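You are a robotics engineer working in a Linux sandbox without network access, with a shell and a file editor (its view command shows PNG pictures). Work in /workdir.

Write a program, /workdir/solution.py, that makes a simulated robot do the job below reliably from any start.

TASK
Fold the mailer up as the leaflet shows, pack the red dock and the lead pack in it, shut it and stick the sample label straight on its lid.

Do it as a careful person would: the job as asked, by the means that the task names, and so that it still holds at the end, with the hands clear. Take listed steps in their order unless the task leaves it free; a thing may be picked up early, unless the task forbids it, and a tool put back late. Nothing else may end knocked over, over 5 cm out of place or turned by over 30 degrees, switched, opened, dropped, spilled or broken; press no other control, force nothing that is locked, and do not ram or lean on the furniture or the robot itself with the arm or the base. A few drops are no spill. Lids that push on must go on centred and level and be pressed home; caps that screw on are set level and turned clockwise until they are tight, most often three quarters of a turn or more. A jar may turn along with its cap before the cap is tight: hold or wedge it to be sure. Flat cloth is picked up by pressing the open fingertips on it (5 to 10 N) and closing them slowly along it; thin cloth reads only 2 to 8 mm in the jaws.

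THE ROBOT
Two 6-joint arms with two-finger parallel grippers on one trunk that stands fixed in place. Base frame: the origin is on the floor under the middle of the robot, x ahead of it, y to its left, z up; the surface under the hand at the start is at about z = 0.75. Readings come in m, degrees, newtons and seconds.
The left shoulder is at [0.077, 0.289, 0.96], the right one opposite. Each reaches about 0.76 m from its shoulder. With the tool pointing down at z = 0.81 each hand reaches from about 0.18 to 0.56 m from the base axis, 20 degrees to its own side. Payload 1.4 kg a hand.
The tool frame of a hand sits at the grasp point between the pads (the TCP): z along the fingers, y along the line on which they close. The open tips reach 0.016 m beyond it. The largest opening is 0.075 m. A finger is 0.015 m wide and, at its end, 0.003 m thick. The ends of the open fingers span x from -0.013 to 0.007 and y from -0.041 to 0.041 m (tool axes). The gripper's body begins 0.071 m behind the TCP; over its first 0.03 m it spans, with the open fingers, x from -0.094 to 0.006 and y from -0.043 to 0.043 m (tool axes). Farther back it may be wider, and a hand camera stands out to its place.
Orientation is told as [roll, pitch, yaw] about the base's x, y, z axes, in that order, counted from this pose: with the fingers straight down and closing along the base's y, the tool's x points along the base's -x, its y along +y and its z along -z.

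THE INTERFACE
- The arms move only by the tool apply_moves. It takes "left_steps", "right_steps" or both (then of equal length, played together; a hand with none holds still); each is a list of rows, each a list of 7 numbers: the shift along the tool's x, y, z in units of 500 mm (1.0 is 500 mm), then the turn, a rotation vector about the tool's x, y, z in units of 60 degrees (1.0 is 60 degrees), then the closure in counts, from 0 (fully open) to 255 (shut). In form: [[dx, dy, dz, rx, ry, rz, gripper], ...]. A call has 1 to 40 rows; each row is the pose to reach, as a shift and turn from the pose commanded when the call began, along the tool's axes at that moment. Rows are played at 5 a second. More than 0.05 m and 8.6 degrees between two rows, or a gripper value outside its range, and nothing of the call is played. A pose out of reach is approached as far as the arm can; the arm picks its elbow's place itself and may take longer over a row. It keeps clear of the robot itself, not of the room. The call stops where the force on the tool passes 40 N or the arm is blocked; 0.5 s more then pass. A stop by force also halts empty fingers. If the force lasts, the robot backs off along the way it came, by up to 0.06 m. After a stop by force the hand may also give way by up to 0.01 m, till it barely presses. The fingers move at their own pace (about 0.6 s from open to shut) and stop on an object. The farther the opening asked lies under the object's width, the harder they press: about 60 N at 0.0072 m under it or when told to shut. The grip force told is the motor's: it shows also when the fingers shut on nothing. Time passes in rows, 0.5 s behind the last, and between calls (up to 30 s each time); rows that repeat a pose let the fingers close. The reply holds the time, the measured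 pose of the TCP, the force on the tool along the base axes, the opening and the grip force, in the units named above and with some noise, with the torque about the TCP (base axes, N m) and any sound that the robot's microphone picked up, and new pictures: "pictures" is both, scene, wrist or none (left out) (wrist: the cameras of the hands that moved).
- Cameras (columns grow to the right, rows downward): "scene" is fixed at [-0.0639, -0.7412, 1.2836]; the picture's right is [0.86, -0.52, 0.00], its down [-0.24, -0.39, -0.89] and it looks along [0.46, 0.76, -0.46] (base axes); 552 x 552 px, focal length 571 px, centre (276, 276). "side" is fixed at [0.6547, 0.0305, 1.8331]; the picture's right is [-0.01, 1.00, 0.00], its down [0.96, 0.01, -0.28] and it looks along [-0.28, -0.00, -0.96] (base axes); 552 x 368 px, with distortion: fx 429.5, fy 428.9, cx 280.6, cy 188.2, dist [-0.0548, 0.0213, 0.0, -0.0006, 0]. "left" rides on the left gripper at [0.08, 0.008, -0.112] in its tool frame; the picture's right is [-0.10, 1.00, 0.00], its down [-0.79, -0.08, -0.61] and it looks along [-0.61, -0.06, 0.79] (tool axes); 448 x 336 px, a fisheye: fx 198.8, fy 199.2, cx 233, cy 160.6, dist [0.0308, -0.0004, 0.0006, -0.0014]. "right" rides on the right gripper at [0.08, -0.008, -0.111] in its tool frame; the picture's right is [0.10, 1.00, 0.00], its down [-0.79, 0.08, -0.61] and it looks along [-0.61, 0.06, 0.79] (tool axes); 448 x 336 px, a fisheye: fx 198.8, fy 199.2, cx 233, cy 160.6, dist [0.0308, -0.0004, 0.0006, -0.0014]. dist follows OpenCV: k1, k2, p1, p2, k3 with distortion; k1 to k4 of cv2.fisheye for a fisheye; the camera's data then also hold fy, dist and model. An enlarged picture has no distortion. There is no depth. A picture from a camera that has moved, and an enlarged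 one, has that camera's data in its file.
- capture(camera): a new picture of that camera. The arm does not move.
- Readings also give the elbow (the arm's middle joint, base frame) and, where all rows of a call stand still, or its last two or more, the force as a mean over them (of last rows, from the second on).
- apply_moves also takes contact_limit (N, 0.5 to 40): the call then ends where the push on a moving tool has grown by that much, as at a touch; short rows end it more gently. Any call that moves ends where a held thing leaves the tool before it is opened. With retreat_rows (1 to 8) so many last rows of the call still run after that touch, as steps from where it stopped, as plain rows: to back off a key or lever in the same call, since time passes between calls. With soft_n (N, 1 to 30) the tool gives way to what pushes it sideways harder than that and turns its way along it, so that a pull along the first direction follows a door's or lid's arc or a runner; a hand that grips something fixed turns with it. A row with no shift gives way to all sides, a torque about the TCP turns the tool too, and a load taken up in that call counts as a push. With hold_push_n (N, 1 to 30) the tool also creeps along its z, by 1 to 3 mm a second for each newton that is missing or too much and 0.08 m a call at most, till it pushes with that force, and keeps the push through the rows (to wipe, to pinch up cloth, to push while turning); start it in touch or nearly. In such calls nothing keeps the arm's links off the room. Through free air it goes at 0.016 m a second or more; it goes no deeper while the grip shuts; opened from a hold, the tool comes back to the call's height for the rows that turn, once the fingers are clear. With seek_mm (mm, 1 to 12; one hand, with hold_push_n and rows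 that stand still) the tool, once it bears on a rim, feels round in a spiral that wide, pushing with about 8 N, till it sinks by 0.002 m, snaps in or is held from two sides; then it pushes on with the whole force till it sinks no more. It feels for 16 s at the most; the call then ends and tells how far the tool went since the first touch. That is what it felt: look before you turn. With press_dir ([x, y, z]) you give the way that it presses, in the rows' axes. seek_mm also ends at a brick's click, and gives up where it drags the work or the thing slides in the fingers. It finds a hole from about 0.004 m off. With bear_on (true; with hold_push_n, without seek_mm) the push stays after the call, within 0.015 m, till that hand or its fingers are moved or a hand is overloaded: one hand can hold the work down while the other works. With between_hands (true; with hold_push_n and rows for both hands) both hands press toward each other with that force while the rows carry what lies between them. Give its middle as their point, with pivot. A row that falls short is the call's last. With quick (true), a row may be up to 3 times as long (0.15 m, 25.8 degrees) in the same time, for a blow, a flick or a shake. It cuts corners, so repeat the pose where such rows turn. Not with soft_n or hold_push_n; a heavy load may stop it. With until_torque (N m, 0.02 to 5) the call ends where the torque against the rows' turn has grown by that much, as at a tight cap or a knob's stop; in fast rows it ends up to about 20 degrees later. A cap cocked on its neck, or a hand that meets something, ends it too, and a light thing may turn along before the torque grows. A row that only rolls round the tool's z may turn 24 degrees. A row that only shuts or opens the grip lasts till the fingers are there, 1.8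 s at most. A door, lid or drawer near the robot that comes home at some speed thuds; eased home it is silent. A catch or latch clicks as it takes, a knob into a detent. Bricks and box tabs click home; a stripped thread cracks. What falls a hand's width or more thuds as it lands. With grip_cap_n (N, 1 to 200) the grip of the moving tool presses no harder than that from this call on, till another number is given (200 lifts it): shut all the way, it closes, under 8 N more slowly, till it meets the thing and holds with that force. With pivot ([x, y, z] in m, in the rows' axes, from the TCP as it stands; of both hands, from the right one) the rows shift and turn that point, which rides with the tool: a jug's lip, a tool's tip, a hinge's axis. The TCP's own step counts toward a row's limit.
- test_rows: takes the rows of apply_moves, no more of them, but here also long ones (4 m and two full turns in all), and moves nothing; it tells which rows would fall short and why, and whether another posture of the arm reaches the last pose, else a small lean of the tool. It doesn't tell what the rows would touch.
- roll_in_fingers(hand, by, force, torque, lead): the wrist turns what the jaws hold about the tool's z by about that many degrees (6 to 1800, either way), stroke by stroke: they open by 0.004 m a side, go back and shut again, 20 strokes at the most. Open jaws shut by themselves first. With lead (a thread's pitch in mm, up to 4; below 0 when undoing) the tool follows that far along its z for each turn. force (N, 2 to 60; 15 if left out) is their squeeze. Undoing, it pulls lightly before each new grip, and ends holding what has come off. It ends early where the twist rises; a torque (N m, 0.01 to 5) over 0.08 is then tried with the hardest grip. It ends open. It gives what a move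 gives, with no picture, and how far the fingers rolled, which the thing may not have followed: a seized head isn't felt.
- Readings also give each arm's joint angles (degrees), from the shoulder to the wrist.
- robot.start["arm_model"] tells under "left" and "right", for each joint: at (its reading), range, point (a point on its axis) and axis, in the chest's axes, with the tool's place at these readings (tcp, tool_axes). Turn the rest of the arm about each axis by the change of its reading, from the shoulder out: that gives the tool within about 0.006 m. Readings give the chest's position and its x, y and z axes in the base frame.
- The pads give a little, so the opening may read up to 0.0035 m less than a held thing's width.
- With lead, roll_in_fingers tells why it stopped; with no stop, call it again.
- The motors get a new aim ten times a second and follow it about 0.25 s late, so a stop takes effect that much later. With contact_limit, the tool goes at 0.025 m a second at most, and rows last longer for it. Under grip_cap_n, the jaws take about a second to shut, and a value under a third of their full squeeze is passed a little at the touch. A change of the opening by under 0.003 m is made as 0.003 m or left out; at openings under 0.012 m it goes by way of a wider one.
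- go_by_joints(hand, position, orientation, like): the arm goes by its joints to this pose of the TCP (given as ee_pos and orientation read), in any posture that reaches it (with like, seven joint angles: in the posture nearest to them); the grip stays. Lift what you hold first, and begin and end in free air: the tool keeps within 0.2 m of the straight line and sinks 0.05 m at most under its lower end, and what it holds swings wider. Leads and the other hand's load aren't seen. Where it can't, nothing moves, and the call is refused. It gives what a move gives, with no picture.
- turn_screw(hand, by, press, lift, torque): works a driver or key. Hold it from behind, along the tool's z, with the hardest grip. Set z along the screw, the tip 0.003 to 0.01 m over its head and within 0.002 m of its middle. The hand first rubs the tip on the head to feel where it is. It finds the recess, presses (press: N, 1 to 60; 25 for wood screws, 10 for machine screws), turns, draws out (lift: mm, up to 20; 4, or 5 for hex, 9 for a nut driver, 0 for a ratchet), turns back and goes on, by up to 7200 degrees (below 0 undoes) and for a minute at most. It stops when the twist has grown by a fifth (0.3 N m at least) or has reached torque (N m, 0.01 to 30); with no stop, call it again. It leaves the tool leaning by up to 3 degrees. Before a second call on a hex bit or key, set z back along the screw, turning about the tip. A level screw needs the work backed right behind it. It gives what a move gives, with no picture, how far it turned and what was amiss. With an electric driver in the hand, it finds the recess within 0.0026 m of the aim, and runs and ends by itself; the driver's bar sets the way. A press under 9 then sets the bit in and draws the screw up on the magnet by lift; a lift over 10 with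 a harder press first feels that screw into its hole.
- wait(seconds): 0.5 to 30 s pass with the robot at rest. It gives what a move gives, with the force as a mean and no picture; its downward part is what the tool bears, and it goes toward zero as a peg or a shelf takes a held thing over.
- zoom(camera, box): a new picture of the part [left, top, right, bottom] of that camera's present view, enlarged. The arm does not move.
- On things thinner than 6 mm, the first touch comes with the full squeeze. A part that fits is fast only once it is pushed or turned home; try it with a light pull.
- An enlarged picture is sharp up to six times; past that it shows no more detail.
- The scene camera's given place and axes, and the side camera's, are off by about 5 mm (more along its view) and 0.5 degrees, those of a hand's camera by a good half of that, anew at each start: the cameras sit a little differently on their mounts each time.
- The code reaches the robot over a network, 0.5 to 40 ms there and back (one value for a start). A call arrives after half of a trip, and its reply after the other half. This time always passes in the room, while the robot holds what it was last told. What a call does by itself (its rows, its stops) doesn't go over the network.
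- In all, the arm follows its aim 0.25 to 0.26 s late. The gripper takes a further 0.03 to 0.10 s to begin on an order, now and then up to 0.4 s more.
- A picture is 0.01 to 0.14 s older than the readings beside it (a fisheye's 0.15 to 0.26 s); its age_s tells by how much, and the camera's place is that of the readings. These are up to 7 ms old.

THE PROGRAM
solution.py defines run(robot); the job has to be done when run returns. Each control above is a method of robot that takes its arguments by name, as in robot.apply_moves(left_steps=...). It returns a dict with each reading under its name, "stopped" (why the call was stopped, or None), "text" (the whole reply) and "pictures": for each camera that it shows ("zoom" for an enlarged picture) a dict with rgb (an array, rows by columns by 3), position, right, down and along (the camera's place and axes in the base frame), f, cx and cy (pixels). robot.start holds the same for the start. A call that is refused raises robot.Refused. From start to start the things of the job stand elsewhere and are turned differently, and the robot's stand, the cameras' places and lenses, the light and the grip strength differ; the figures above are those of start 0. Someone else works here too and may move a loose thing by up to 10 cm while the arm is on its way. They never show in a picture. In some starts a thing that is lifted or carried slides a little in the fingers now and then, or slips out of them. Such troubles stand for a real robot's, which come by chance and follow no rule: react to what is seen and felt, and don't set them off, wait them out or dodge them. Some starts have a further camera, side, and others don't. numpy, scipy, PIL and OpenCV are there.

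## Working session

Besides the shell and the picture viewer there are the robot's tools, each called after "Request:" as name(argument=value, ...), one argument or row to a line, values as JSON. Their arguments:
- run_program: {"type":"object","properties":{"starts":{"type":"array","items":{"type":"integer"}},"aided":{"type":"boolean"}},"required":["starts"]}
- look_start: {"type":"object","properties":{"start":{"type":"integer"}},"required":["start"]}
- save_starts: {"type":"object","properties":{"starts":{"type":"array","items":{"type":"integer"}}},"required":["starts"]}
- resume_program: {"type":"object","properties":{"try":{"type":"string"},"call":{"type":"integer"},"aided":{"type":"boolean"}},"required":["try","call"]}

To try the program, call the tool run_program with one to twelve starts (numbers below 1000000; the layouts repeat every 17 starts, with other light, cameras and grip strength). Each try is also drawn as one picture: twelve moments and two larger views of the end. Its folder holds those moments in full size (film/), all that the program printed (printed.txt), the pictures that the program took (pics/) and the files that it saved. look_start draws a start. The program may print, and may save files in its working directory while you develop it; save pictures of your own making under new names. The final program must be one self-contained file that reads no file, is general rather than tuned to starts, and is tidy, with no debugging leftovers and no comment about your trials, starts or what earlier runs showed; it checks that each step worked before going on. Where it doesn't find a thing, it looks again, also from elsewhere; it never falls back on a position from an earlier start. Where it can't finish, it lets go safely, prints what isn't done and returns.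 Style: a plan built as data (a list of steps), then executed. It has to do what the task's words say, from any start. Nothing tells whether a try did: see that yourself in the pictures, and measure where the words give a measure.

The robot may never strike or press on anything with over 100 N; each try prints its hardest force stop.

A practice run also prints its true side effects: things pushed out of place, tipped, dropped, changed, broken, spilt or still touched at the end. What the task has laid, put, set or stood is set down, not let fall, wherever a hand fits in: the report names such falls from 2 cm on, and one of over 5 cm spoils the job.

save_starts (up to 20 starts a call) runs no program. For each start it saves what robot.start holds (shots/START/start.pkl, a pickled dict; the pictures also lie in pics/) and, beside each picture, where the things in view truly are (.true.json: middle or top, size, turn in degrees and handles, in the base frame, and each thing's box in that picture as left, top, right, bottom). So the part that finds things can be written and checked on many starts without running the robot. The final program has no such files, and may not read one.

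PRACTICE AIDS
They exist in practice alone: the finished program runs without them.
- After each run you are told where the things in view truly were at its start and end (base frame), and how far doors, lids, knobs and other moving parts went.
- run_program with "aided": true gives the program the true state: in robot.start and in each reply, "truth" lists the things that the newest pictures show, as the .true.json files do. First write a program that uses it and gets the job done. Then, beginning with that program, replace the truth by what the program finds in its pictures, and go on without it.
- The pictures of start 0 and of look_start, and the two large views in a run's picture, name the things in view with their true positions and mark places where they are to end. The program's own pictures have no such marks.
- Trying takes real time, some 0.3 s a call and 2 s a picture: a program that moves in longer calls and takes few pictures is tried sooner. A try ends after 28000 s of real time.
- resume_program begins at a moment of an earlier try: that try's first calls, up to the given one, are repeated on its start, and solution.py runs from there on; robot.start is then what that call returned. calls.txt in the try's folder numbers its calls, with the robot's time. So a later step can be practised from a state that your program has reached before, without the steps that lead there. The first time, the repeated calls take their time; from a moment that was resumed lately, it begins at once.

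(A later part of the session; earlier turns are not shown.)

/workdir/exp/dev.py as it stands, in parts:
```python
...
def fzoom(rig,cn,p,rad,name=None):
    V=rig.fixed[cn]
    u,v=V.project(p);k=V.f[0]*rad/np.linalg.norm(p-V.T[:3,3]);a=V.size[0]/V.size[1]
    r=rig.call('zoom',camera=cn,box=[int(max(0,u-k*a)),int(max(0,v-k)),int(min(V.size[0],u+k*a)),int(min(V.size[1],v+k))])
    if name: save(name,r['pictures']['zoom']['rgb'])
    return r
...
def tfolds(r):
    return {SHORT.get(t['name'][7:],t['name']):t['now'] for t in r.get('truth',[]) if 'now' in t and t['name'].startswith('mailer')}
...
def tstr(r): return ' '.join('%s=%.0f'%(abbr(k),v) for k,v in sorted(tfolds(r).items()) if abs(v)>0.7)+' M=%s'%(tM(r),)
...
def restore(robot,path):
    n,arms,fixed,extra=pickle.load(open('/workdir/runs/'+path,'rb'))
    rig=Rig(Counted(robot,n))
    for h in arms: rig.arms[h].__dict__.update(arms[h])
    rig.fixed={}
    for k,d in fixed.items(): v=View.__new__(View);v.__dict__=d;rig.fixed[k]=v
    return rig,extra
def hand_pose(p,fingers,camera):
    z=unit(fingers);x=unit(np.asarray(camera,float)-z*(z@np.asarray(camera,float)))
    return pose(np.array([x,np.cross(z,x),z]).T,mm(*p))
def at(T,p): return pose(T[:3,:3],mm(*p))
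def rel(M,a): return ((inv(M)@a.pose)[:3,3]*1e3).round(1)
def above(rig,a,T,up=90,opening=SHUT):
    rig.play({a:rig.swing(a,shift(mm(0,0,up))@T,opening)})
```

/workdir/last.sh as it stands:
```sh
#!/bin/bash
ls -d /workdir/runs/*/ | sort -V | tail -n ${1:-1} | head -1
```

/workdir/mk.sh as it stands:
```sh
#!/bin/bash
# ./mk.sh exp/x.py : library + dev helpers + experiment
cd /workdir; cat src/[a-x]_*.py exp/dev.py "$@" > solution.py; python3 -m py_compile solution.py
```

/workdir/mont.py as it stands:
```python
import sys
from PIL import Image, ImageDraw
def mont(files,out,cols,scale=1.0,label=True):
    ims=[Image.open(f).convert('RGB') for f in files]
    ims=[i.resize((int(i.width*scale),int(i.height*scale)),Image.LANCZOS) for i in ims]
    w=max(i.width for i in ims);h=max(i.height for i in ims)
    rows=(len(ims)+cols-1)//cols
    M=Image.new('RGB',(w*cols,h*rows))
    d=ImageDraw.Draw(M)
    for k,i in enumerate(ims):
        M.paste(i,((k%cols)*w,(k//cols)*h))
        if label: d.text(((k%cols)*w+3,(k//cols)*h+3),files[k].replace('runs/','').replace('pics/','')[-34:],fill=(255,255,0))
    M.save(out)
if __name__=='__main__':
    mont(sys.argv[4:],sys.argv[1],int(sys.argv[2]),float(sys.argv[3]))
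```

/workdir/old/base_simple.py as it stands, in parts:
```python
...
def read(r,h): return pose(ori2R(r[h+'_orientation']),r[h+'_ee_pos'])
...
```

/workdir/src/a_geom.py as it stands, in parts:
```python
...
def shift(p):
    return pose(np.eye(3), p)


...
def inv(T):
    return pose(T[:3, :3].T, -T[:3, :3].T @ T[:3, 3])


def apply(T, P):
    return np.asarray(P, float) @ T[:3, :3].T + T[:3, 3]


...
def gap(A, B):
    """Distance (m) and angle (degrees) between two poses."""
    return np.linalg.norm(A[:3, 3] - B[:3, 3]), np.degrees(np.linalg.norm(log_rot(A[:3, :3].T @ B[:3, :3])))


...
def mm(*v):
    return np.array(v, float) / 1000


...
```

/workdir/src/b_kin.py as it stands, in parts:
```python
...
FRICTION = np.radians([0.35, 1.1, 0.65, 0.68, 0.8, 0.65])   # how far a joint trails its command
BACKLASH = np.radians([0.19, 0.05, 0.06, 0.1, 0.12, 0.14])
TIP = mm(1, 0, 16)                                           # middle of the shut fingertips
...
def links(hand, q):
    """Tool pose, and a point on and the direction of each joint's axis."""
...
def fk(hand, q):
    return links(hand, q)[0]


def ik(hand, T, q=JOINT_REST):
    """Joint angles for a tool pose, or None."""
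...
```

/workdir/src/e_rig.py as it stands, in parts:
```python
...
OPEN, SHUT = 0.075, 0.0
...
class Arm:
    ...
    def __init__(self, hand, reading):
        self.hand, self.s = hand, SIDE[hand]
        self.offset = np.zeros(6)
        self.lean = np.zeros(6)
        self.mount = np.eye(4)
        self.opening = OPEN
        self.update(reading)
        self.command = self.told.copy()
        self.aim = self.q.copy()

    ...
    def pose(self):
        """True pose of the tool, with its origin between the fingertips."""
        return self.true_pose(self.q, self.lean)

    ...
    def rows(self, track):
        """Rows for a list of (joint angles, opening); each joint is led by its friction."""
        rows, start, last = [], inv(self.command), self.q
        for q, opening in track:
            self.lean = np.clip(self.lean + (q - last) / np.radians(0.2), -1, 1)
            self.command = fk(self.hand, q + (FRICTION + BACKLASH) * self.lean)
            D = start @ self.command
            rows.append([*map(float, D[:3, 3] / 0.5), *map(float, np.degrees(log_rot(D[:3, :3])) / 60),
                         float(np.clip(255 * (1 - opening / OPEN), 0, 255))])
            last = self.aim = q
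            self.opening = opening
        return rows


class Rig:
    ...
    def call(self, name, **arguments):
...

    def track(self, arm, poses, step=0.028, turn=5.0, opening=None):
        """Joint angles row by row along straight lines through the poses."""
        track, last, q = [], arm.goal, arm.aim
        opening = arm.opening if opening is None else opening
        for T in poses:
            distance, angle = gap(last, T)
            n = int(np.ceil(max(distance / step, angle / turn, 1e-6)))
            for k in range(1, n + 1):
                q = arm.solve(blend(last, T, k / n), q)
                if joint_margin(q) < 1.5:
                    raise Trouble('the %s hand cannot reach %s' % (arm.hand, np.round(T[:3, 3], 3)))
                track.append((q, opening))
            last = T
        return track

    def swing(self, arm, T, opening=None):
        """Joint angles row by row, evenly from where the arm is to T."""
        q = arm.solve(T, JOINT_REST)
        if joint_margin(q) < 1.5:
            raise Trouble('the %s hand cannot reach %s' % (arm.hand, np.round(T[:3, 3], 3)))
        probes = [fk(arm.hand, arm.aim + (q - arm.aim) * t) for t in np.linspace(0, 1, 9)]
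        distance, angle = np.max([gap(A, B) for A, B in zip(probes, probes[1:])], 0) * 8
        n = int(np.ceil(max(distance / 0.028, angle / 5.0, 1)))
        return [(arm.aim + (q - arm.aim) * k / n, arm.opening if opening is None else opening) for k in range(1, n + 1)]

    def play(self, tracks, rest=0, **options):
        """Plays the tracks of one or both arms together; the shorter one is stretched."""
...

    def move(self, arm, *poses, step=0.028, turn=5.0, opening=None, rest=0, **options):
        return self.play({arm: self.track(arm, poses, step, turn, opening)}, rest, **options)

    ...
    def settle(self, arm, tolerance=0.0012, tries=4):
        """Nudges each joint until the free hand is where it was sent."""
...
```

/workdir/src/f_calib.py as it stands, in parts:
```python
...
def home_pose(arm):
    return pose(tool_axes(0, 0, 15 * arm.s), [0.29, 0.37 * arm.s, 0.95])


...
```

```bash
cd /workdir && cat src/f_calib.py exp/dev.py exp/lib.py exp/e6.py exp/e7.py exp/id3.py
```

```text
# ---------------------------------------------------------------- calibration on the flat blank
TIP_BOX = (170, 105, 296, 199)
TIP_CORNERS = np.array([mm(5.5, -38.8, -0.3), mm(5.5, 38.8, -0.3)])


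def fingertip_pixels(view):
    """The two open fingertips, dark against the card, or None."""
    red = view.smooth[..., 0]
    h, w = red.shape
    dark = (red < 0.5 * np.percentile(red[:h // 3], 50)) & ~is_bench(view.smooth)
    count, labels = cv2.connectedComponents(cv2.morphologyEx(dark.astype(np.uint8), cv2.MORPH_OPEN, np.ones((3, 3))))
    fingers = np.isin(labels, np.setdiff1d(labels[-5], [0]))
    tips = []
    for half in (np.arange(w) < w / 2, np.arange(w) >= w / 2):
        v, u = np.nonzero(fingers & half)
        if len(v) < 500:
            return None
        tip = np.array([u[v < v.min() + 4].mean(), v.min() - 0.5])
        if not is_card(view.colours(tip + np.array([[0, -6.], [-7, -4], [7, -4]]))).all():
            return None
        tips.append(tip)
    return np.array(tips)


def fit_arms(rig, sightings, tips, M):
    """Fits joint offsets, camera mounts and the blank's pose to what the hands saw of the blank."""
    spread = np.r_[np.radians([1.5, 2, 2, 4, 4, 2]), np.radians([0.5] * 3), [0.005] * 3]

    def unpack(x):
        for k, arm in enumerate(rig.arms.values()):
            y = x[3 + 12 * k:15 + 12 * k] * spread
            arm.offset, arm.mount = y[:6], pose(rv(y[6:9]), y[9:])
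        return M @ flat_pose(0.03 * x[0], 0.03 * x[1], 3 * x[2], 0)

    def misfit(x):
        blank, r = unpack(x), [x]
        for arm, q, lean, camera, on_blank, weight in sightings:
            seen, model = blank @ on_blank @ inv(camera) @ inv(arm.mount), arm.true_pose(q, lean)
            r += [weight * (seen - model)[:3, 3] / 0.0013, weight * log_rot(seen[:3, :3].T @ model[:3, :3]) / np.radians(0.25)]
        for arm, camera, rays in tips:
            r.append((unit(apply(inv(arm.mount @ camera), TIP_CORNERS)) - rays).ravel() / 0.001)
        return np.concatenate(r)
    fit = least_squares(misfit, np.zeros(27), loss='soft_l1', f_scale=2, max_nfev=15)
    return unpack(fit.x), misfit(fit.x)


def sighting(arm, view, M, weight=1.0):
    T = camera_from_blank(view, M)
    if T is None:
        return []
    camera = inv(fk(arm.hand, arm.q) @ shift(TIP)) @ view.told
    return [(arm, arm.q.copy(), arm.lean.copy(), camera, inv(M) @ T, weight)]


def home_pose(arm):
    return pose(tool_axes(0, 0, 15 * arm.s), [0.29, 0.37 * arm.s, 0.95])


def calibrate(rig):
    views = {k: View(v) for k, v in rig.reply['pictures'].items()}
    rig.play({arm: rig.swing(arm, home_pose(arm)) for arm in rig.arms.values()})
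    rig.fixed = {k: View(rig.call('capture', camera=k)['pictures'][k]) for k in views if k not in SIDE}
    M, score = find_blank(list(rig.fixed.values()))
    sightings, tips = [], []
    for arm in rig.arms.values():
        s = arm.s
        for k, (x, y, z, roll, pitch, yaw) in enumerate([(40, 0, 100, 0, 0, 0), (20, 0, 55, 0, 0, 40), (-70, 0, 60, 10, -25, 70), (80, -30, 60, 0, -25, 20),
                                        (20, 130, 70, -35, -10, -20), (0, 80, 60, 20, -10, -40)]):
            T = M @ pose(tool_axes(-s * roll, pitch, -s * yaw), mm(x, s * y, z))
            if arm.margin(T) < 5:
                continue
            rig.play({arm: rig.swing(arm, T)}, rest=1)
            sightings += sighting(arm, rig.hand_view(arm), M)
            if k == 1:
                view = rig.hand_view(arm, TIP_BOX)
                found = fingertip_pixels(view)
                if found is not None:
                    tips.append((arm, inv(fk(arm.hand, arm.q) @ shift(TIP)) @ view.told, view.rays(found)))
            if k == 0:
                M, _ = fit_arms(rig, sightings, tips, M)
        rig.move(arm, shift(mm(0, 0, 60)) @ arm.goal)
        rig.play({arm: rig.swing(arm, home_pose(arm))})
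    M, r = fit_arms(rig, sightings, tips, M)
    print(len(sightings), len(tips), np.sqrt((r[27:] ** 2).mean()))
    return M


import pickle, os
np.set_printoptions(precision=3, suppress=True, linewidth=170)
def save(name,img): cv2.imwrite(name+'.png',np.ascontiguousarray(img[...,::-1]))
def fzoom(rig,cn,p,rad,name=None):
    V=rig.fixed[cn]
    u,v=V.project(p);k=V.f[0]*rad/np.linalg.norm(p-V.T[:3,3]);a=V.size[0]/V.size[1]
    r=rig.call('zoom',camera=cn,box=[int(max(0,u-k*a)),int(max(0,v-k)),int(min(V.size[0],u+k*a)),int(min(V.size[1],v+k))])
    if name: save(name,r['pictures']['zoom']['rgb'])
    return r
SHORT={'front wall':'front','back wall':'back','lid':'lid','tuck flap':'tuck'}
for _s in SIDE:
    SHORT.update({_s+' front ear':'front ear '+_s,_s+' back ear':'back ear '+_s,_s+' lid wing':'wing '+_s,_s+' outer wall':'outer '+_s,_s+' wall top':'top '+_s,_s+' inner wall':'inner '+_s})
def tfolds(r):
    return {SHORT.get(t['name'][7:],t['name']):t['now'] for t in r.get('truth',[]) if 'now' in t and t['name'].startswith('mailer')}
def tM(r):
    for t in r.get('truth',[]):
        if t['name']=='mailer': return t['centre'],t['yaw']+90,t['tilt']
def abbr(k): return ''.join(w[0] for w in k.split()).upper() if ' ' in k else k
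def tstr(r): return ' '.join('%s=%.0f'%(abbr(k),v) for k,v in sorted(tfolds(r).items()) if abs(v)>0.7)+' M=%s'%(tM(r),)
class Counted:
    def __init__(s,robot,n=0): s.robot=robot;s.n=n;s.start=robot.start;s.Refused=robot.Refused
    def __getattr__(s,k):
        f=getattr(s.robot,k)
        def g(**kw):
            s.n+=1
            return f(**kw)
        return g
def checkpoint(rig,name,**extra):
    rig.call('wait',seconds=0.5)
    r=rig.robot;rig.robot=None
    pickle.dump((r.n,{h:a.__dict__ for h,a in rig.arms.items()},{k:v.__dict__ for k,v in rig.fixed.items()},extra),open('ck_%s.pkl'%name,'wb'));rig.robot=r
    print('CK',name,'call',r.n)
def restore(robot,path):
    n,arms,fixed,extra=pickle.load(open('/workdir/runs/'+path,'rb'))
    rig=Rig(Counted(robot,n))
    for h in arms: rig.arms[h].__dict__.update(arms[h])
    rig.fixed={}
    for k,d in fixed.items(): v=View.__new__(View);v.__dict__=d;rig.fixed[k]=v
    return rig,extra
def hand_pose(p,fingers,camera):
    z=unit(fingers);x=unit(np.asarray(camera,float)-z*(z@np.asarray(camera,float)))
    return pose(np.array([x,np.cross(z,x),z]).T,mm(*p))
def at(T,p): return pose(T[:3,:3],mm(*p))
def rel(M,a): return ((inv(M)@a.pose)[:3,3]*1e3).round(1)
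def above(rig,a,T,up=90,opening=SHUT):
    rig.play({a:rig.swing(a,shift(mm(0,0,up))@T,opening)})
import glob,pickle,json,os,time,sys
for _f in sorted(glob.glob('/workdir/src/[a-x]_*.py')): exec(compile(open(_f).read(),_f,'exec'))
exec(open('/workdir/exp/dev.py').read())
def shot(i):
    s=pickle.load(open(f'/workdir/shots/{i}/start.pkl','rb'));T={}
    for f in glob.glob(f'/workdir/shots/{i}/pics/*.true.json'):
        for t in json.load(open(f))['things']: T[t['name']]=t
    return s,T
def run(robot):
    rig,X=restore(robot,'008_start9/ck_cal.pkl');M=X['M'];L,R=rig.left,rig.right
    H=hand_pose((25,70,5),(0.1,-0.5,-1),(-0.2,1,0))
    above(rig,L,M@H);rig.move(L,M@H);rig.move(L,M@at(H,(25,70,-15)),step=0.005)
    F=hand_pose((-122,-50,6),(0.35,0.15,-1),(0,-1,0))
    above(rig,R,M@F);rig.move(R,M@F);rig.settle(R)
    def go(p,tag=''):
        rig.move(R,M@at(F,p),step=0.004);print(tag,np.round(p),rel(M,R),R.force,tstr(rig.reply))
    go((-122,-50,-2));go((-112,-50,-2));go((-100,-50,-2))
    fzoom(rig,'scene',apply(M,mm(-90,-30,20)),0.09);rig.call('capture',camera='side')
    for th in(5,10,20,30,45):
        r=48;go((-51-r*np.cos(np.radians(th)),-50,r*np.sin(np.radians(th))),th)
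    fzoom(rig,'scene',apply(M,mm(-90,-30,20)),0.09)
    last=45
    for th in(60,75,90,105,120,135):
        P=lambda t:(-51-r*np.cos(np.radians(t)),-50,r*np.sin(np.radians(t)))
        go(P(th),th);go(P(th-15));go(P(th-45),'back');go(P(th-15))
    fzoom(rig,'scene',apply(M,mm(-50,-30,20)),0.12)
    go((-110,-50,60))
    for k in range(3): rig.call('wait',seconds=10);print(tstr(rig.reply))
def run(robot):
    rig,X=restore(robot,'008_start9/ck_cal.pkl');M=X['M'];L,R=rig.left,rig.right
    log=[]
    for a,p,f,c in((R,(-140,-130,12),(0.35,0.15,-1),(0,-1,0)),(R,(-100,-170,12),(0,0.4,-1),(-1,0,0)),(L,(-100,170,12),(0.3,0,-1),(-1,0,0))):
        F=hand_pose(p,f,c);above(rig,a,M@F);rig.move(a,M@F)
        for d in((0,0,-11),(0,0,-14),(0,0,-18),(8,0,-18),(0,0,-18),(-8,0,-18),(0,8,-18),(0,-8,-18),(0,0,-18),(0,0,-12)):
            rig.move(a,M@shift(mm(*d))@F,step=0.005,rest=4);r=rig.reply
            log.append((a.hand,a.q,ik(a.hand,a.command,a.q),r[a.hand+'_mean force'],r[a.hand+'_torque']))
        rig.move(a,M@shift(mm(0,0,80))@F);rig.play({a:rig.swing(a,home_pose(a))})
    pickle.dump(log,open('log.pkl','wb'))
exec(open('exp/lib.py').read())
log=pickle.load(open(sys.argv[1]+'log.pkl','rb'))
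E=[];Tq=[];T2=[]
for h,q,qc,F,Tt in log:
    T,P,A=links(h,q);tip=apply(T,TIP)
    tau=-(np.cross(A,T[:3,3]-P)@F+A@Tt);t2=-(np.cross(A,tip-P)@F)
    E.append(qc-q);Tq.append(tau);T2.append(t2)
    if len(E)<=10: print(np.degrees(qc-q).round(1),tau.round(2),F,Tt)
E=np.array(E).reshape(3,10,6)
for X in(Tq,T2):
    X=np.array(X).reshape(3,10,6)
    for e,x in zip(E,X): print([ (round(np.polyfit(e[:,j],x[:,j],1)[0],1).item(),round(np.corrcoef(e[:,j],x[:,j])[0,1],2).item()) for j in range(6)])
```

```bash
cd /workdir && ls -t v | head -30; ls runs; ls runs/008_start9 runs/008_start9/pics | head -50
```

```text
a.png
cal2.pkl
cal.pkl
rect.png
b.png
002_start0
003_start3
004_start0
005_start9
007_start9
008_start9
009_start9
010_start9
011_start9
012_start9
runs/008_start9:
calls.txt
ck_cal.pkl
film
film.png
pics
printed.txt
solution.py

runs/008_start9/pics:
000_left.json
000_left.png
000_right.json
000_right.png
000_scene.json
000_scene.png
000_side.json
000_side.png
002_scene.json
002_scene.png
003_side.json
003_side.png
005_left.json
005_left.png
006_zoom.json
006_zoom.png
009_left.json
009_left.png
011_left.json
011_left.png
014_left.json
014_left.png
019_right.json
019_right.png
021_right.json
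021_right.png
024_right.json
024_right.png
027_side.json
027_side.png
```

View /workdir/start0/pics/000_scene.png

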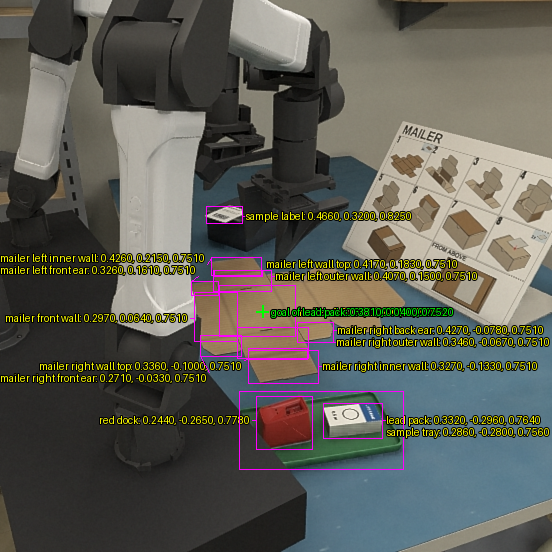

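```bash
cd /workdir && cat > exp/e7.py <<'E'
def run(robot):
    rig,X=restore(robot,'008_start9/ck_cal.pkl');M=X['M'];L,R=rig.left,rig.right
    log=[]
    for a,p,f,c in((R,(-140,-130,12),(0.35,0.15,-1),(0,-1,0)),(R,(-100,-170,12),(0,0.4,-1),(-1,0,0)),(L,(-100,170,12),(0.1,-0.3,-1),(1,0,0))):
        F=hand_pose(p,f,c);above(rig,a,M@F);rig.move(a,M@F)
        for d in((0,0,-11),(0,0,-14),(0,0,-18),(8,0,-18),(0,0,-18),(-8,0,-18),(0,8,-18),(0,-8,-18),(0,0,-18),(0,0,-12)):
            rig.move(a,M@shift(mm(*d))@F,step=0.005,rest=4);r=rig.reply
            log.append((a.hand,a.q,ik(a.hand,a.command,a.q),r[a.hand+'_mean force'],r[a.hand+'_torque']))
            pickle.dump(log,open('log.pkl','wb'))
        rig.move(a,M@shift(mm(0,0,80))@F);rig.play({a:rig.swing(a,home_pose(a))})
E
./mk.sh exp/e7.py
```

```text
(no output)
```

Request:
resume_program(
  try="008_start9",
  call=24,
  aided=true,
)

```text
start 9: the program crashed; ended at 94 s after 28 calls; force stops 0; side effects: none; picture: runs/013_start9/film.png
truly, at the start (base frame, m): mailer middle [0.413, 0.03, 0.751], turned -87.0 degrees; red dock middle [0.404, -0.253, 0.779], turned 143.0 degrees; mailer inside top [0.417, 0.03, 0.752], turned -87.0 degrees; lead pack middle [0.344, -0.325, 0.765], turned 137.0 degrees; sample label middle [0.396, 0.39, 0.825], turned -60.0 degrees; mailer right inner wall middle [0.423, -0.15, 0.751], turned to -0.1 degrees (shut 90.0, open 0.0); sample tray middle [0.375, -0.288, 0.757], turned 140.0 degrees; mailer right wall top middle [0.421, -0.117, 0.751], turned to -0.1 degrees (shut 90.0, open 0.0); mailer right front ear middle [0.337, -0.075, 0.751], turned to 0.0 degrees (shut 90.0, open 0.0); mailer right outer wall middle [0.419, -0.083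, 0.751], turned to 0.1 degrees (shut 90.0, open 0.0); mailer left front ear middle [0.327, 0.127, 0.751], turned to 0.0 degrees (shut 90.0, open 0.0); mailer front wall middle [0.331, 0.026, 0.751], turned to 0.0 degrees (shut 90.0, open 0.0); mailer right back ear middle [0.5, -0.066, 0.751], turned to -0.0 degrees (shut 90.0, open 0.0); mailer left outer wall middle [0.407, 0.143, 0.751], turned to 0.0 degrees (shut 90.0, open 0.0); mailer left wall top middle [0.406, 0.177, 0.751], turned to -0.0 degrees (shut 90.0, open 0.0); mailer left inner wall middle [0.404, 0.211, 0.751], turned to -0.0 degrees (shut 90.0, open 0.0)
truly, at the end (base frame, m): mailer middle [0.413, 0.03, 0.751], turned -87.0 degrees; red dock middle [0.404, -0.253, 0.779], turned 143.0 degrees; mailer inside top [0.417, 0.03, 0.752], turned -87.0 degrees; lead pack middle [0.344, -0.325, 0.765], turned 137.0 degrees; sample label middle [0.396, 0.39, 0.825], turned -60.0 degrees; label feeder middle [0.434, 0.411, 0.787], turned -60.0 degrees; sample tray middle [0.375, -0.288, 0.757], turned 140.0 degrees; mailer left inner wall middle [0.404, 0.211, 0.751], turned to -0.0 degrees (shut 90.0, open 0.0); mailer left wall top middle [0.406, 0.177, 0.751], turned to -0.0 degrees (shut 90.0, open 0.0); mailer left front ear middle [0.327, 0.127, 0.751], turned to 0.0 degrees (shut 90.0, open 0.0); mailer right inner wall middle [0.423, -0.15, 0.751], turned to -0.1 degrees (shut 90.0, open 0.0); mailer left outer wall middle [0.407, 0.143, 0.751], turned to 0.0 degrees (shut 90.0, open 0.0); mailer right wall top middle [0.421, -0.117, 0.751], turned to -0.1 degrees (shut 90.0, open 0.0); mailer right front ear middle [0.337, -0.075, 0.751], turned to 0.0 degrees (shut 90.0, open 0.0); mailer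 left back ear middle [0.489, 0.135, 0.751], turned to -0.0 degrees (shut 90.0, open 0.0); mailer right outer wall middle [0.419, -0.083, 0.751], turned to 0.1 degrees (shut 90.0, open 0.0)
truly, parts that move: mailer right inner wall turns from 90 (shut) to 0 (open) degrees: -0.1 at the start, -0.1 to -0.1 on the way, -0.1 at the end; mailer right wall top turns from 90 (shut) to 0 (open) degrees: -0.1 at the start, -0.1 to -0.1 on the way, -0.1 at the end; mailer right front ear turns from 90 (shut) to 0 (open) degrees: 0 at the start, 0 to 0 on the way, 0 at the end; mailer right outer wall turns from 90 (shut) to 0 (open) degrees: 0.1 at the start, 0.1 to 0.1 on the way, 0.1 at the end; mailer left front ear turns from 90 (shut) to 0 (open) degrees: 0 at the start, 0 to 0 on the way, 0 at the end; mailer front wall turns from 90 (shut) to 0 (open) degrees: 0 at the start, 0 to 0 on the way, 0 at the end; mailer right back ear turns from 90 (shut) to 0 (open) degrees: -0 at the start, -0 to -0 on the way, -0 at the end; mailer left outer wall turns from 90 (shut) to 0 (open) degrees: 0 at the start, 0 to 0 on the way, 0 at the end
Traceback (most recent call last):
  File "solution.py", line 661, in run
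    F=hand_pose(p,f,c);above(rig,a,M@F);rig.move(a,M@F)
                       ~~~~~^^^^^^^^^^^
  File "solution.py", line 656, in above
    rig.play({a:rig.swing(a,shift(mm(0,0,up))@T,opening)})
                ~~~~~~~~~^^^^^^^^^^^^^^^^^^^^^^^^^^^^^^^
  File "solution.py", line 472, in swing
    raise Trouble('the %s hand cannot reach %s' % (arm.hand, np.round(T[:3, 3], 3)))
<run_path>.Trouble: the left hand cannot reach [0.308 0.192 0.852]
```

```bash
cd /workdir && sed -i 's/reshape(3,10,6)/reshape(-1,10,6)/g' exp/id3.py && python3 exp/id3.py $(./last.sh); cat $(./last.sh)/printed.txt | head
```

```text
[-0.6  1.9  0.6 -1.8 -0.8  0.3] [-0.62  2.17  0.8  -0.18 -0.15  0.02] [-3.24, -0.01, 10.13] [-0.06, 0.03, 0.01]
[-0.7  2.6  0.7 -2.6 -0.6  0.3] [-0.88  2.99  0.7  -0.52 -0.24  0.07] [-5.32, -0.94, 14.98] [-0.09, 0.06, 0.08]
[-0.6  3.5  0.9 -3.7 -0.8 -0.5] [-1.28  4.23  1.   -0.69 -0.27 -0.07] [-8.03, -0.92, 20.95] [-0.09, 0.04, -0.03]
[-1.8  3.6 -0.6 -4.7 -1.1 -1.8] [-1.78  3.84 -0.37 -1.49  0.07 -0.35] [-12.34, -2.02, 21.73] [-0.01, -0.01, -0.11]
[-0.3  1.4  0.7 -3.2 -1.   0.4] [-0.79  2.87  1.01 -0.24 -0.28  0.04] [-4.34, -0.18, 13.45] [-0.08, 0.01, 0.01]
[ 0.1  0.7  0.9 -1.8 -1.8  0.7] [-0.33  2.02  1.12  0.1  -0.35  0.15] [-1.3, 0.16, 8.65] [-0.09, 0.01, 0.05]
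[-1.   3.2 -0.8 -2.8 -2.9 -0.7] [-0.97  3.29 -0.21 -1.18 -0.41 -0.17] [-8.64, -2.73, 18.29] [-0.04, -0.05, -0.08]
[-1.3  1.1  1.  -2.6 -0.4 -1.2] [-1.42  2.49  0.94 -0.14  0.27 -0.13] [-5.92, 1.68, 11.63] [-0.06, 0.03, -0.05]
[-0.5  3.1 -0.6 -2.  -0.7  0.3] [-0.88  3.02 -0.14 -0.99 -0.32 -0.06] [-7.62, -2.71, 16.78] [0.01, 0.0, 0.03]
[-0.8 -0.4 -0.5 -0.8 -1.2 -0.9] [-0.53  0.57 -0.26 -0.32  0.13 -0.17] [-3.31, -0.03, 3.6] [0.0, -0.05, -0.09]
[(40.2, 0.85), (40.1, 0.92), (46.6, 0.97), (15.5, 0.59), (8.1, 0.45), (9.3, 0.93)]
[(40.8, 0.97), (19.0, 0.63), (62.4, 0.94), (21.2, 0.66), (7.8, 0.34), (5.2, 0.83)]
[(45.4, 0.88), (39.4, 0.9), (52.1, 0.97), (15.6, 0.53), (7.0, 0.35), (5.4, 0.88)]
[(41.5, 0.96), (16.8, 0.59), (67.5, 0.93), (23.1, 0.65), (8.7, 0.32), (3.2, 0.65)]
Traceback (most recent call last):
  File "solution.py", line 661, in run
    F=hand_pose(p,f,c);above(rig,a,M@F);rig.move(a,M@F)
                       ~~~~~^^^^^^^^^^^
  File "solution.py", line 656, in above
    rig.play({a:rig.swing(a,shift(mm(0,0,up))@T,opening)})
```

```bash
cd /workdir && python3 - <<'E'
import re
s=open('src/b_kin.py').read()
s=s.replace("BACKLASH = np","STIFFNESS = np.array([80.0, 80, 80, 10, 10, 10])              # N m per radian\nBACKLASH = np")
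s+='''def give(hand, q, push):
    """How far each joint's command must lead for the fingertips to push with that force."""
    T, P, A = links(hand, q)
    return np.cross(A, apply(T, TIP) - P) @ push / STIFFNESS


'''
open('src/b_kin.py','w').write(s)
s=open('src/e_rig.py').read()
s=s.replace("""        self.opening = OPEN
        self.update""","""        self.opening = OPEN
        self.push = np.zeros(3)
        self.update""")
s=s.replace('''        """Rows for a list of (joint angles, opening); each joint is led by its friction."""
        rows, start, last = [], inv(self.command), self.q
        for q, opening in track:
            self.lean = np.clip(self.lean + (q - last) / np.radians(0.2), -1, 1)
            self.command = fk(self.hand, q + (FRICTION + BACKLASH) * self.lean)
''','''        """Rows for a list of (joint angles, opening, push); each joint is led by its friction."""
        rows, start, last = [], inv(self.command), self.aim if self.push.any() else self.q
        for q, opening, self.push in track:
            self.lean = np.clip(self.lean + (q - last) / np.radians(0.2), -1, 1)
            self.command = fk(self.hand, q + (FRICTION + BACKLASH) * self.lean + give(self.hand, q, self.push))
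''')
s=s.replace('''    def track(self, arm, poses, step=0.028, turn=5.0, opening=None):''','''    def track(self, arm, poses, step=0.028, turn=5.0, opening=None, push=(0, 0, 0)):''')
s=s.replace('''        for T in poses:
            distance, angle = gap(last, T)
            n = int(np.ceil(max(distance / step, angle / turn, 1e-6)))
''','''        before = arm.push
        for T, after in zip(poses, np.broadcast_to(np.array(push, float), (len(poses), 3))):
            distance, angle = gap(last, T)
            n = int(np.ceil(max(distance / step, angle / turn, np.linalg.norm(after - before) / 2.5, 1e-6)))
''')
s=s.replace('''                track.append((q, opening))
            last = T''','''                track.append((q, opening, before + (after - before) * k / n))
            last, before = T, after''')
s=s.replace("arm.opening if opening is None else opening) for k in range(1, n + 1)]","arm.opening if opening is None else opening, np.zeros(3)) for k in range(1, n + 1)]")
s=s.replace("def move(self, arm, *poses, step=0.028, turn=5.0, opening=None, rest=0, **options):\n        return self.play({arm: self.track(arm, poses, step, turn, opening)}","def move(self, arm, *poses, step=0.028, turn=5.0, opening=None, push=(0, 0, 0), rest=0, **options):\n        return self.play({arm: self.track(arm, poses, step, turn, opening, push)}")
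open('src/e_rig.py','w').write(s)
E
cat > exp/e6.py <<'E'
def run(robot):
    rig,X=restore(robot,'008_start9/ck_cal.pkl');M=X['M'];L,R=rig.left,rig.right
    H=hand_pose((25,70,5),(0.1,-0.5,-1),(-0.2,1,0))
    above(rig,L,M@H);rig.move(L,M@H);rig.move(L,M@at(H,(25,70,2)),step=0.005,push=(0,0,-8))
    print('L',rel(M,L),L.force)
    F=hand_pose((-121,-50,6),(0.2,0.0,-1),(0,-1,0))
    above(rig,R,M@F);rig.move(R,M@F);rig.settle(R)
    def go(p,f=(0,0,0),tag=''):
        rig.move(R,M@at(F,p),step=0.004,push=M[:3,:3]@f);print(tag,np.round(p),rel(M,R),R.force,tstr(rig.reply))
    go((-121,-50,0),(0,0,-2));go((-118,-50,0),(2,0,-2));go((-115,-50,0),(4,0,-2));go((-114,-50,0),(4,0,-1))
    fzoom(rig,'scene',apply(M,mm(-90,-30,20)),0.09);rig.call('capture',camera='side')
    r=66
    for th in(3,6,10,20,30,45):
        c,s=np.cos(np.radians(th)),np.sin(np.radians(th))
        go((-51-r*c,-50,r*s),(3*c,0,-3*s+0.5),th)
    fzoom(rig,'scene',apply(M,mm(-90,-30,20)),0.09)
    r=50
    for th in(60,75,90,105,120,135):
        P=lambda t:(-51-r*np.cos(np.radians(t)),-50,r*np.sin(np.radians(t)))
        go(P(th),tag=th);go(P(th-45),tag='back')
    fzoom(rig,'scene',apply(M,mm(-50,-30,20)),0.12)
    go((-110,-50,60))
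    for k in range(3): rig.call('wait',seconds=10);print(tstr(rig.reply))
E
./mk.sh exp/e6.py
```

```text
(no output)
```

Request:
resume_program(
  try="008_start9",
  call=24,
  aided=true,
)

```text
start 9: the program ran to its end; ended at 131 s after 37 calls; force stops 0; side effects: sample box is still touched; picture: runs/014_start9/film.png
truly, at the start (base frame, m): mailer middle [0.413, 0.03, 0.751], turned -87.0 degrees; red dock middle [0.404, -0.253, 0.779], turned 143.0 degrees; mailer inside top [0.417, 0.03, 0.752], turned -87.0 degrees; lead pack middle [0.344, -0.325, 0.765], turned 137.0 degrees; sample label middle [0.396, 0.39, 0.825], turned -60.0 degrees; mailer right inner wall middle [0.423, -0.15, 0.751], turned to -0.1 degrees (shut 90.0, open 0.0); sample tray middle [0.375, -0.288, 0.757], turned 140.0 degrees; mailer right wall top middle [0.421, -0.117, 0.751], turned to -0.1 degrees (shut 90.0, open 0.0); mailer right front ear middle [0.337, -0.075, 0.751], turned to 0.0 degrees (shut 90.0, open 0.0); mailer right outer wall middle [0.419, -0.083, 0.751], turned to 0.1 degrees (shut 90.0, open 0.0); mailer left front ear middle [0.327, 0.127, 0.751], turned to 0.0 degrees (shut 90.0, open 0.0); mailer front wall middle [0.331, 0.026, 0.751], turned to 0.0 degrees (shut 90.0, open 0.0); mailer right back ear middle [0.5, -0.066, 0.751], turned to -0.0 degrees (shut 90.0, open 0.0); mailer left outer wall middle [0.407, 0.143, 0.751], turned to 0.0 degrees (shut 90.0, open 0.0); mailer left wall top middle [0.406, 0.177, 0.751], turned to -0.0 degrees (shut 90.0, open 0.0); mailer left inner wall middle [0.404, 0.211, 0.751], turned to -0.0 degrees (shut 90.0, open 0.0)
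truly, at the end (base frame, m): mailer middle [0.414, 0.03, 0.751], turned -87.0 degrees; red dock middle [0.404, -0.254, 0.779], turned 143.0 degrees; mailer inside top [0.418, 0.03, 0.752], turned -87.0 degrees; lead pack middle [0.344, -0.325, 0.765], turned 137.0 degrees; sample label middle [0.396, 0.39, 0.825], turned -60.0 degrees; mailer left outer wall middle [0.408, 0.143, 0.751], turned to 0.0 degrees (shut 90.0, open 0.0); mailer left back ear middle [0.49, 0.135, 0.751], turned to 0.0 degrees (shut 90.0, open 0.0); mailer left wall top middle [0.407, 0.177, 0.751], turned to -0.0 degrees (shut 90.0, open 0.0); mailer front wall middle [0.331, 0.026, 0.751], turned to 0.0 degrees (shut 90.0, open 0.0); mailer back wall middle [0.497, 0.034, 0.751], turned to 0.0 degrees (shut 90.0, open 0.0); mailer left front ear middle [0.328, 0.126, 0.751], turned to 0.0 degrees (shut 90.0, open 0.0); mailer left inner wall middle [0.405, 0.211, 0.751], turned to -0.0 degrees (shut 90.0, open 0.0); mailer right front ear middle [0.338, -0.075, 0.751], turned to 0.0 degrees (shut 90.0, open 0.0); mailer left lid wing middle [0.574, 0.134, 0.751], turned to 0.0 degrees (shut 90.0, open 0.0); mailer lid middle [0.579, 0.038, 0.751], turned to -0.0 degrees (shut 90.0, open 0.0); mailer right outer wall middle [0.42, -0.083, 0.751], turned to 0.1 degrees (shut 90.0, open 0.0)
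truly, parts that move: mailer right inner wall turns from 90 (shut) to 0 (open) degrees: -0.1 at the start, -0.1 to -0.1 on the way, -0.1 at the end; mailer right wall top turns from 90 (shut) to 0 (open) degrees: -0.1 at the start, -0.1 to -0.1 on the way, -0.1 at the end; mailer right front ear turns from 90 (shut) to 0 (open) degrees: 0 at the start, 0 to 0 on the way, 0 at the end; mailer right outer wall turns from 90 (shut) to 0 (open) degrees: 0.1 at the start, 0.1 to 0.1 on the way, 0.1 at the end; mailer left front ear turns from 90 (shut) to 0 (open) degrees: 0 at the start, 0 to 0 on the way, 0 at the end; mailer front wall turns from 90 (shut) to 0 (open) degrees: 0 at the start, 0 to 0 on the way, 0 at the end; mailer right back ear turns from 90 (shut) to 0 (open) degrees: -0 at the start, -0 to -0 on the way, -0 at the end; mailer left outer wall turns from 90 (shut) to 0 (open) degrees: 0 at the start, 0 to 0 on the way, 0 at the end
-0.2  0.9  7.5]  M=([0.413, 0.03, 0.751], 3.0, 0)
 [-118  -50    0] [-118.9  -47.8    3.1] [-5.  -1.6  5.9]  M=([0.413, 0.03, 0.751], 3.0, 0)
 [-115  -50    0] [-116.4  -47.1    3.2] [-7.1 -1.4  5.6]  M=([0.413, 0.03, 0.751], 3.0, 0)
 [-114  -50    0] [-116.1  -47.1    3.3] [-7.8 -1.4  4.7]  M=([0.413, 0.03, 0.751], 3.0, 0)
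3 [-117.  -50.    3.] [-114.7  -47.6    4. ] [-0.4  3.4 -1.5]  M=([0.413, 0.03, 0.751], 3.0, 0)
6 [-117.  -50.    7.] [-115.1  -49.4    3.9] [-1.7  0.4 -1.9]  M=([0.413, 0.03, 0.751], 3.0, 0)
10 [-116.  -50.   11.] [-107.7  -45.8   13.5] [ 0.   0.1 -1.1]  M=([0.413, 0.03, 0.751], 3.0, 0)
20 [-113.  -50.   23.] [-100.4  -45.    22.4] [-0.6 -0.3 -2.4]  M=([0.413, 0.03, 0.751], 3.0, 0)
30 [-108.  -50.   33.] [-96.7 -46.2  32.5] [-0.1  1.1 -2.6]  M=([0.413, 0.03, 0.751], 3.0, 0)
45 [-98. -50.  47.] [-90.2 -49.6  42.4] [-1.3  0.6 -2.4]  M=([0.413, 0.03, 0.751], 3.0, 0)
60 [-76. -50.  43.] [-78.8 -51.2  41.3] [-3.1 -2.4  0.7]  M=([0.413, 0.03, 0.751], 3.0, 0)
back [-99. -50.  13.] [-98.6 -50.6  12.5] [-0.3  0.2  1.7]  M=([0.414, 0.03, 0.751], 3.0, 0)
75 [-64. -50.  48.] [-66.2 -51.2  43.3] [-0.2 -0.6 -1.2]  M=([0.414, 0.03, 0.751], 3.0, 0)
back [-94. -50.  25.] [-93.9 -51.5  22.3] [ 2.8  2.5 -0.8]  M=([0.414, 0.03, 0.751], 3.0, 0)
90 [-51. -50.  50.] [-52.8 -51.3  49.3] [-3.4 -2.8  0.8]  M=([0.414, 0.03, 0.751], 3.0, 0)
back [-86. -50.  35.] [-86.  -50.7  32.3] [ 2.1  2.8 -1.1]  M=([0.414, 0.03, 0.751], 3.0, 0)
105 [-38. -50.  48.] [-42.6 -50.3  47.5] [-3.1 -2.4  0.2]  M=([0.414, 0.03, 0.751], 3.0, 0)
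back [-76. -50.  43.] [-77.8 -51.   39. ] [ 2.6  2.6 -1.5]  M=([0.414, 0.03, 0.751], 3.0, 0)
   ! 53 right hand out of reach, approached as far as the arm can: row 11 (row 11: the arm would meet the other arm; short by 0.003 m and 0.0 degrees)
120 [-26. -50.  43.] [-41.1 -50.6  42. ] [-3.6 -3.  -0.2]  M=([0.414, 0.03, 0.751], 3.0, 0)
back [-64. -50.  48.] [-76.6 -50.1  45.1] [ 1.4  2.1 -0.8]  M=([0.414, 0.03, 0.751], 3.0, 0)
   ! 55 right hand out of reach, approached as far as the arm can: row 12 (row 12: the arm would meet the other arm; short by 0.007 m and 0.0 degrees)
135 [-16. -50.  35.] [-41.4 -51.3  36.7] [-3.1 -3.5  1.1]  M=([0.414, 0.03, 0.751], 3.0, 0)
back [-51. -50.  50.] [-74.  -49.4  49.1] [ 2.1  2.5 -0.9]  M=([0.414, 0.03, 0.751], 3.0, 0)
 [-110  -50   60] [-132.2  -49.5   60.5] [ 2.3  2.  -1.7]  M=([0.414, 0.03, 0.751], 3.0, 0)
 M=([0.414, 0.03, 0.751], 3.0, 0)
 M=([0.414, 0.03, 0.751], 3.0, 0)
 M=([0.414, 0.03, 0.751], 3.0, 0)
```

```bash
cd /workdir && cat $(./last.sh)/printed.txt; ls $(./last.sh)/pics
```

```text
L [16.2 74.9  2.6] [-3.2  2.3 12. ]
 [-121  -50    0] [-119.6  -47.5    3.5] [-0.2  0.9  7.5]  M=([0.413, 0.03, 0.751], 3.0, 0)
 [-118  -50    0] [-118.9  -47.8    3.1] [-5.  -1.6  5.9]  M=([0.413, 0.03, 0.751], 3.0, 0)
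 [-115  -50    0] [-116.4  -47.1    3.2] [-7.1 -1.4  5.6]  M=([0.413, 0.03, 0.751], 3.0, 0)
 [-114  -50    0] [-116.1  -47.1    3.3] [-7.8 -1.4  4.7]  M=([0.413, 0.03, 0.751], 3.0, 0)
3 [-117.  -50.    3.] [-114.7  -47.6    4. ] [-0.4  3.4 -1.5]  M=([0.413, 0.03, 0.751], 3.0, 0)
6 [-117.  -50.    7.] [-115.1  -49.4    3.9] [-1.7  0.4 -1.9]  M=([0.413, 0.03, 0.751], 3.0, 0)
10 [-116.  -50.   11.] [-107.7  -45.8   13.5] [ 0.   0.1 -1.1]  M=([0.413, 0.03, 0.751], 3.0, 0)
20 [-113.  -50.   23.] [-100.4  -45.    22.4] [-0.6 -0.3 -2.4]  M=([0.413, 0.03, 0.751], 3.0, 0)
30 [-108.  -50.   33.] [-96.7 -46.2  32.5] [-0.1  1.1 -2.6]  M=([0.413, 0.03, 0.751], 3.0, 0)
45 [-98. -50.  47.] [-90.2 -49.6  42.4] [-1.3  0.6 -2.4]  M=([0.413, 0.03, 0.751], 3.0, 0)
60 [-76. -50.  43.] [-78.8 -51.2  41.3] [-3.1 -2.4  0.7]  M=([0.413, 0.03, 0.751], 3.0, 0)
back [-99. -50.  13.] [-98.6 -50.6  12.5] [-0.3  0.2  1.7]  M=([0.414, 0.03, 0.751], 3.0, 0)
75 [-64. -50.  48.] [-66.2 -51.2  43.3] [-0.2 -0.6 -1.2]  M=([0.414, 0.03, 0.751], 3.0, 0)
back [-94. -50.  25.] [-93.9 -51.5  22.3] [ 2.8  2.5 -0.8]  M=([0.414, 0.03, 0.751], 3.0, 0)
90 [-51. -50.  50.] [-52.8 -51.3  49.3] [-3.4 -2.8  0.8]  M=([0.414, 0.03, 0.751], 3.0, 0)
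back [-86. -50.  35.] [-86.  -50.7  32.3] [ 2.1  2.8 -1.1]  M=([0.414, 0.03, 0.751], 3.0, 0)
105 [-38. -50.  48.] [-42.6 -50.3  47.5] [-3.1 -2.4  0.2]  M=([0.414, 0.03, 0.751], 3.0, 0)
back [-76. -50.  43.] [-77.8 -51.   39. ] [ 2.6  2.6 -1.5]  M=([0.414, 0.03, 0.751], 3.0, 0)
   ! 53 right hand out of reach, approached as far as the arm can: row 11 (row 11: the arm would meet the other arm; short by 0.003 m and 0.0 degrees)
120 [-26. -50.  43.] [-41.1 -50.6  42. ] [-3.6 -3.  -0.2]  M=([0.414, 0.03, 0.751], 3.0, 0)
back [-64. -50.  48.] [-76.6 -50.1  45.1] [ 1.4  2.1 -0.8]  M=([0.414, 0.03, 0.751], 3.0, 0)
   ! 55 right hand out of reach, approached as far as the arm can: row 12 (row 12: the arm would meet the other arm; short by 0.007 m and 0.0 degrees)
135 [-16. -50.  35.] [-41.4 -51.3  36.7] [-3.1 -3.5  1.1]  M=([0.414, 0.03, 0.751], 3.0, 0)
back [-51. -50.  50.] [-74.  -49.4  49.1] [ 2.1  2.5 -0.9]  M=([0.414, 0.03, 0.751], 3.0, 0)
 [-110  -50   60] [-132.2  -49.5   60.5] [ 2.3  2.  -1.7]  M=([0.414, 0.03, 0.751], 3.0, 0)
 M=([0.414, 0.03, 0.751], 3.0, 0)
 M=([0.414, 0.03, 0.751], 3.0, 0)
 M=([0.414, 0.03, 0.751], 3.0, 0)
046_zoom.json
046_zoom.png
047_side.json
047_side.png
055_zoom.json
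055_zoom.png
074_zoom.json
074_zoom.png
```

```bash
cd /workdir && d=$(./last.sh) && python3 mont.py v/a.png 2 1 $d/pics/046_zoom.png $d/pics/055_zoom.png $d/pics/047_side.png $d/pics/074_zoom.png
```

```text
(no output)
```

View /workdir/v/a.png

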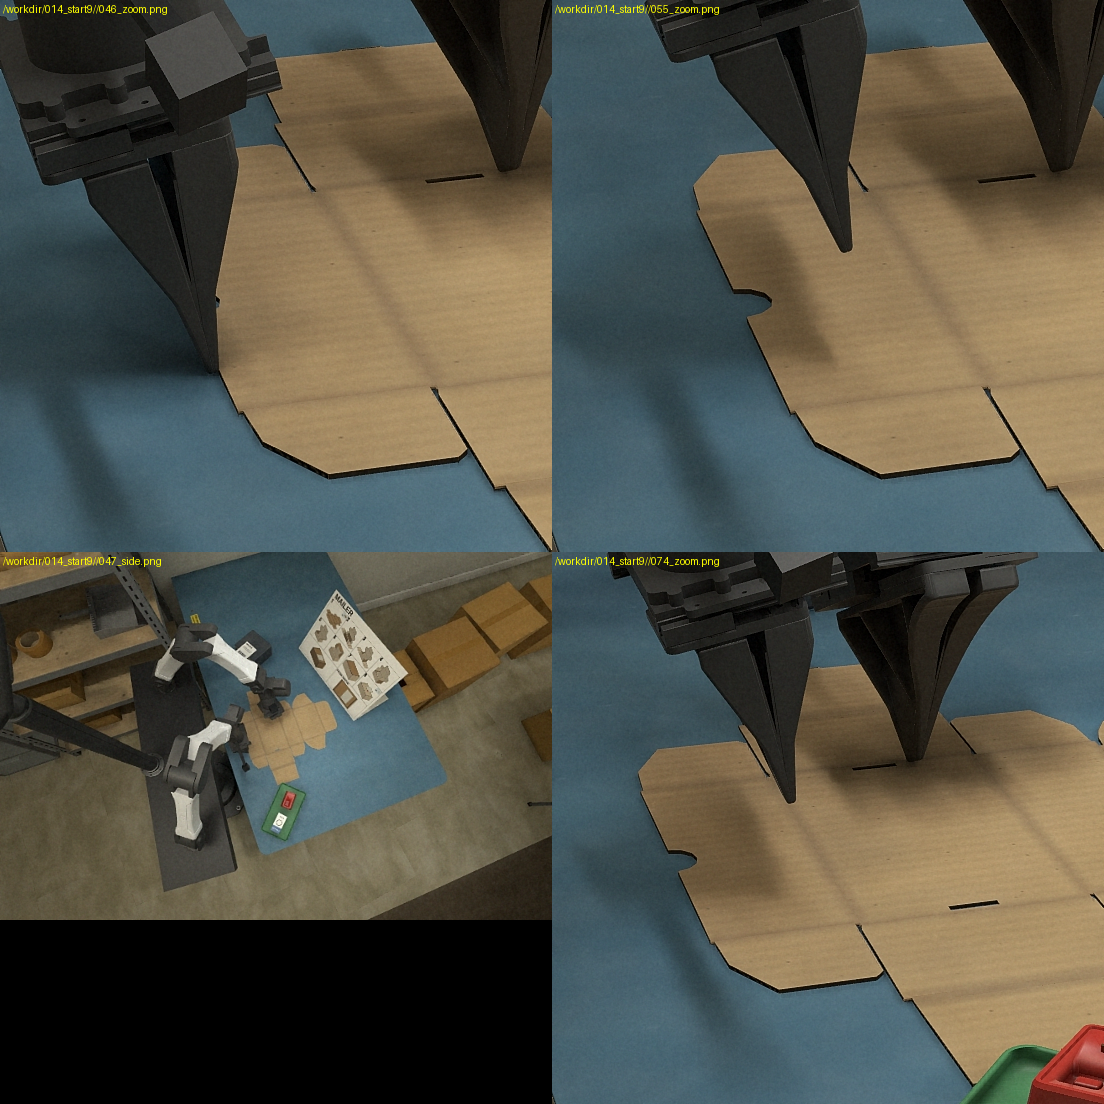

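```bash
cd /workdir && cat > exp/e8.py <<'E'
def run(robot):
    rig,X=restore(robot,'008_start9/ck_cal.pkl');M=X['M'];L,R=rig.left,rig.right
    H=hand_pose((35,70,5),(-0.1,-0.5,-1),(-0.2,1,0))
    above(rig,L,M@H);rig.move(L,M@H);rig.move(L,M@at(H,(35,70,2)),step=0.005,push=(0,0,-14))
    rig.call('capture',camera='side')
    for name,f,c,op,off in(('A',(0,0,-1),(0,-1,0),SHUT,(0,2.5,0)),('C',(0.27,0,-1),(0,-1,0),0.05,(0,-25,0)),('B',(0,0.3,-1),(1,0,0),SHUT,(6,0,0))):
        F=hand_pose((0,0,0),f,c);o=np.array(off,float)
        if name!='B': o[1]*=np.sign(F[0,1])
        O=shift(-o/1000)
        P=lambda p:M@at(F,p)@O
        now=lambda:(inv(M)@R.pose@inv(O))[:3,3]*1e3
        def go(p,f=(0,0,0),tag=''):
            rig.move(R,P(p),step=0.004,push=M[:3,:3]@f);print(name,tag,now().round(1),R.force.round(),tstr(rig.reply).split('M=')[0])
        above(rig,R,P((-121,-50,8)),40,op);rig.move(R,P((-121,-50,8)));rig.settle(R)
        go((-121,-50,1),(0,0,-2));go((-115,-50,1),(7,0,-2))
        fzoom(rig,'scene',apply(M,mm(-115,-50,10)),0.035,'z'+name)
        p0=now();r=64
        for th in(3,6,10,20,30):
            c,s=np.cos(np.radians(th)),np.sin(np.radians(th))
            go(p0+(r-r*c+0.1*th,0,r*s),(7*c,0,-7*s+1),th)
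        fzoom(rig,'scene',apply(M,mm(-90,-30,20)),0.09,'y'+name)
        go((-130,-50,50),tag='off')
        if tfolds(rig.reply).get('front',0)>3: break
E
./mk.sh exp/e8.py
```

```text
(no output)
```

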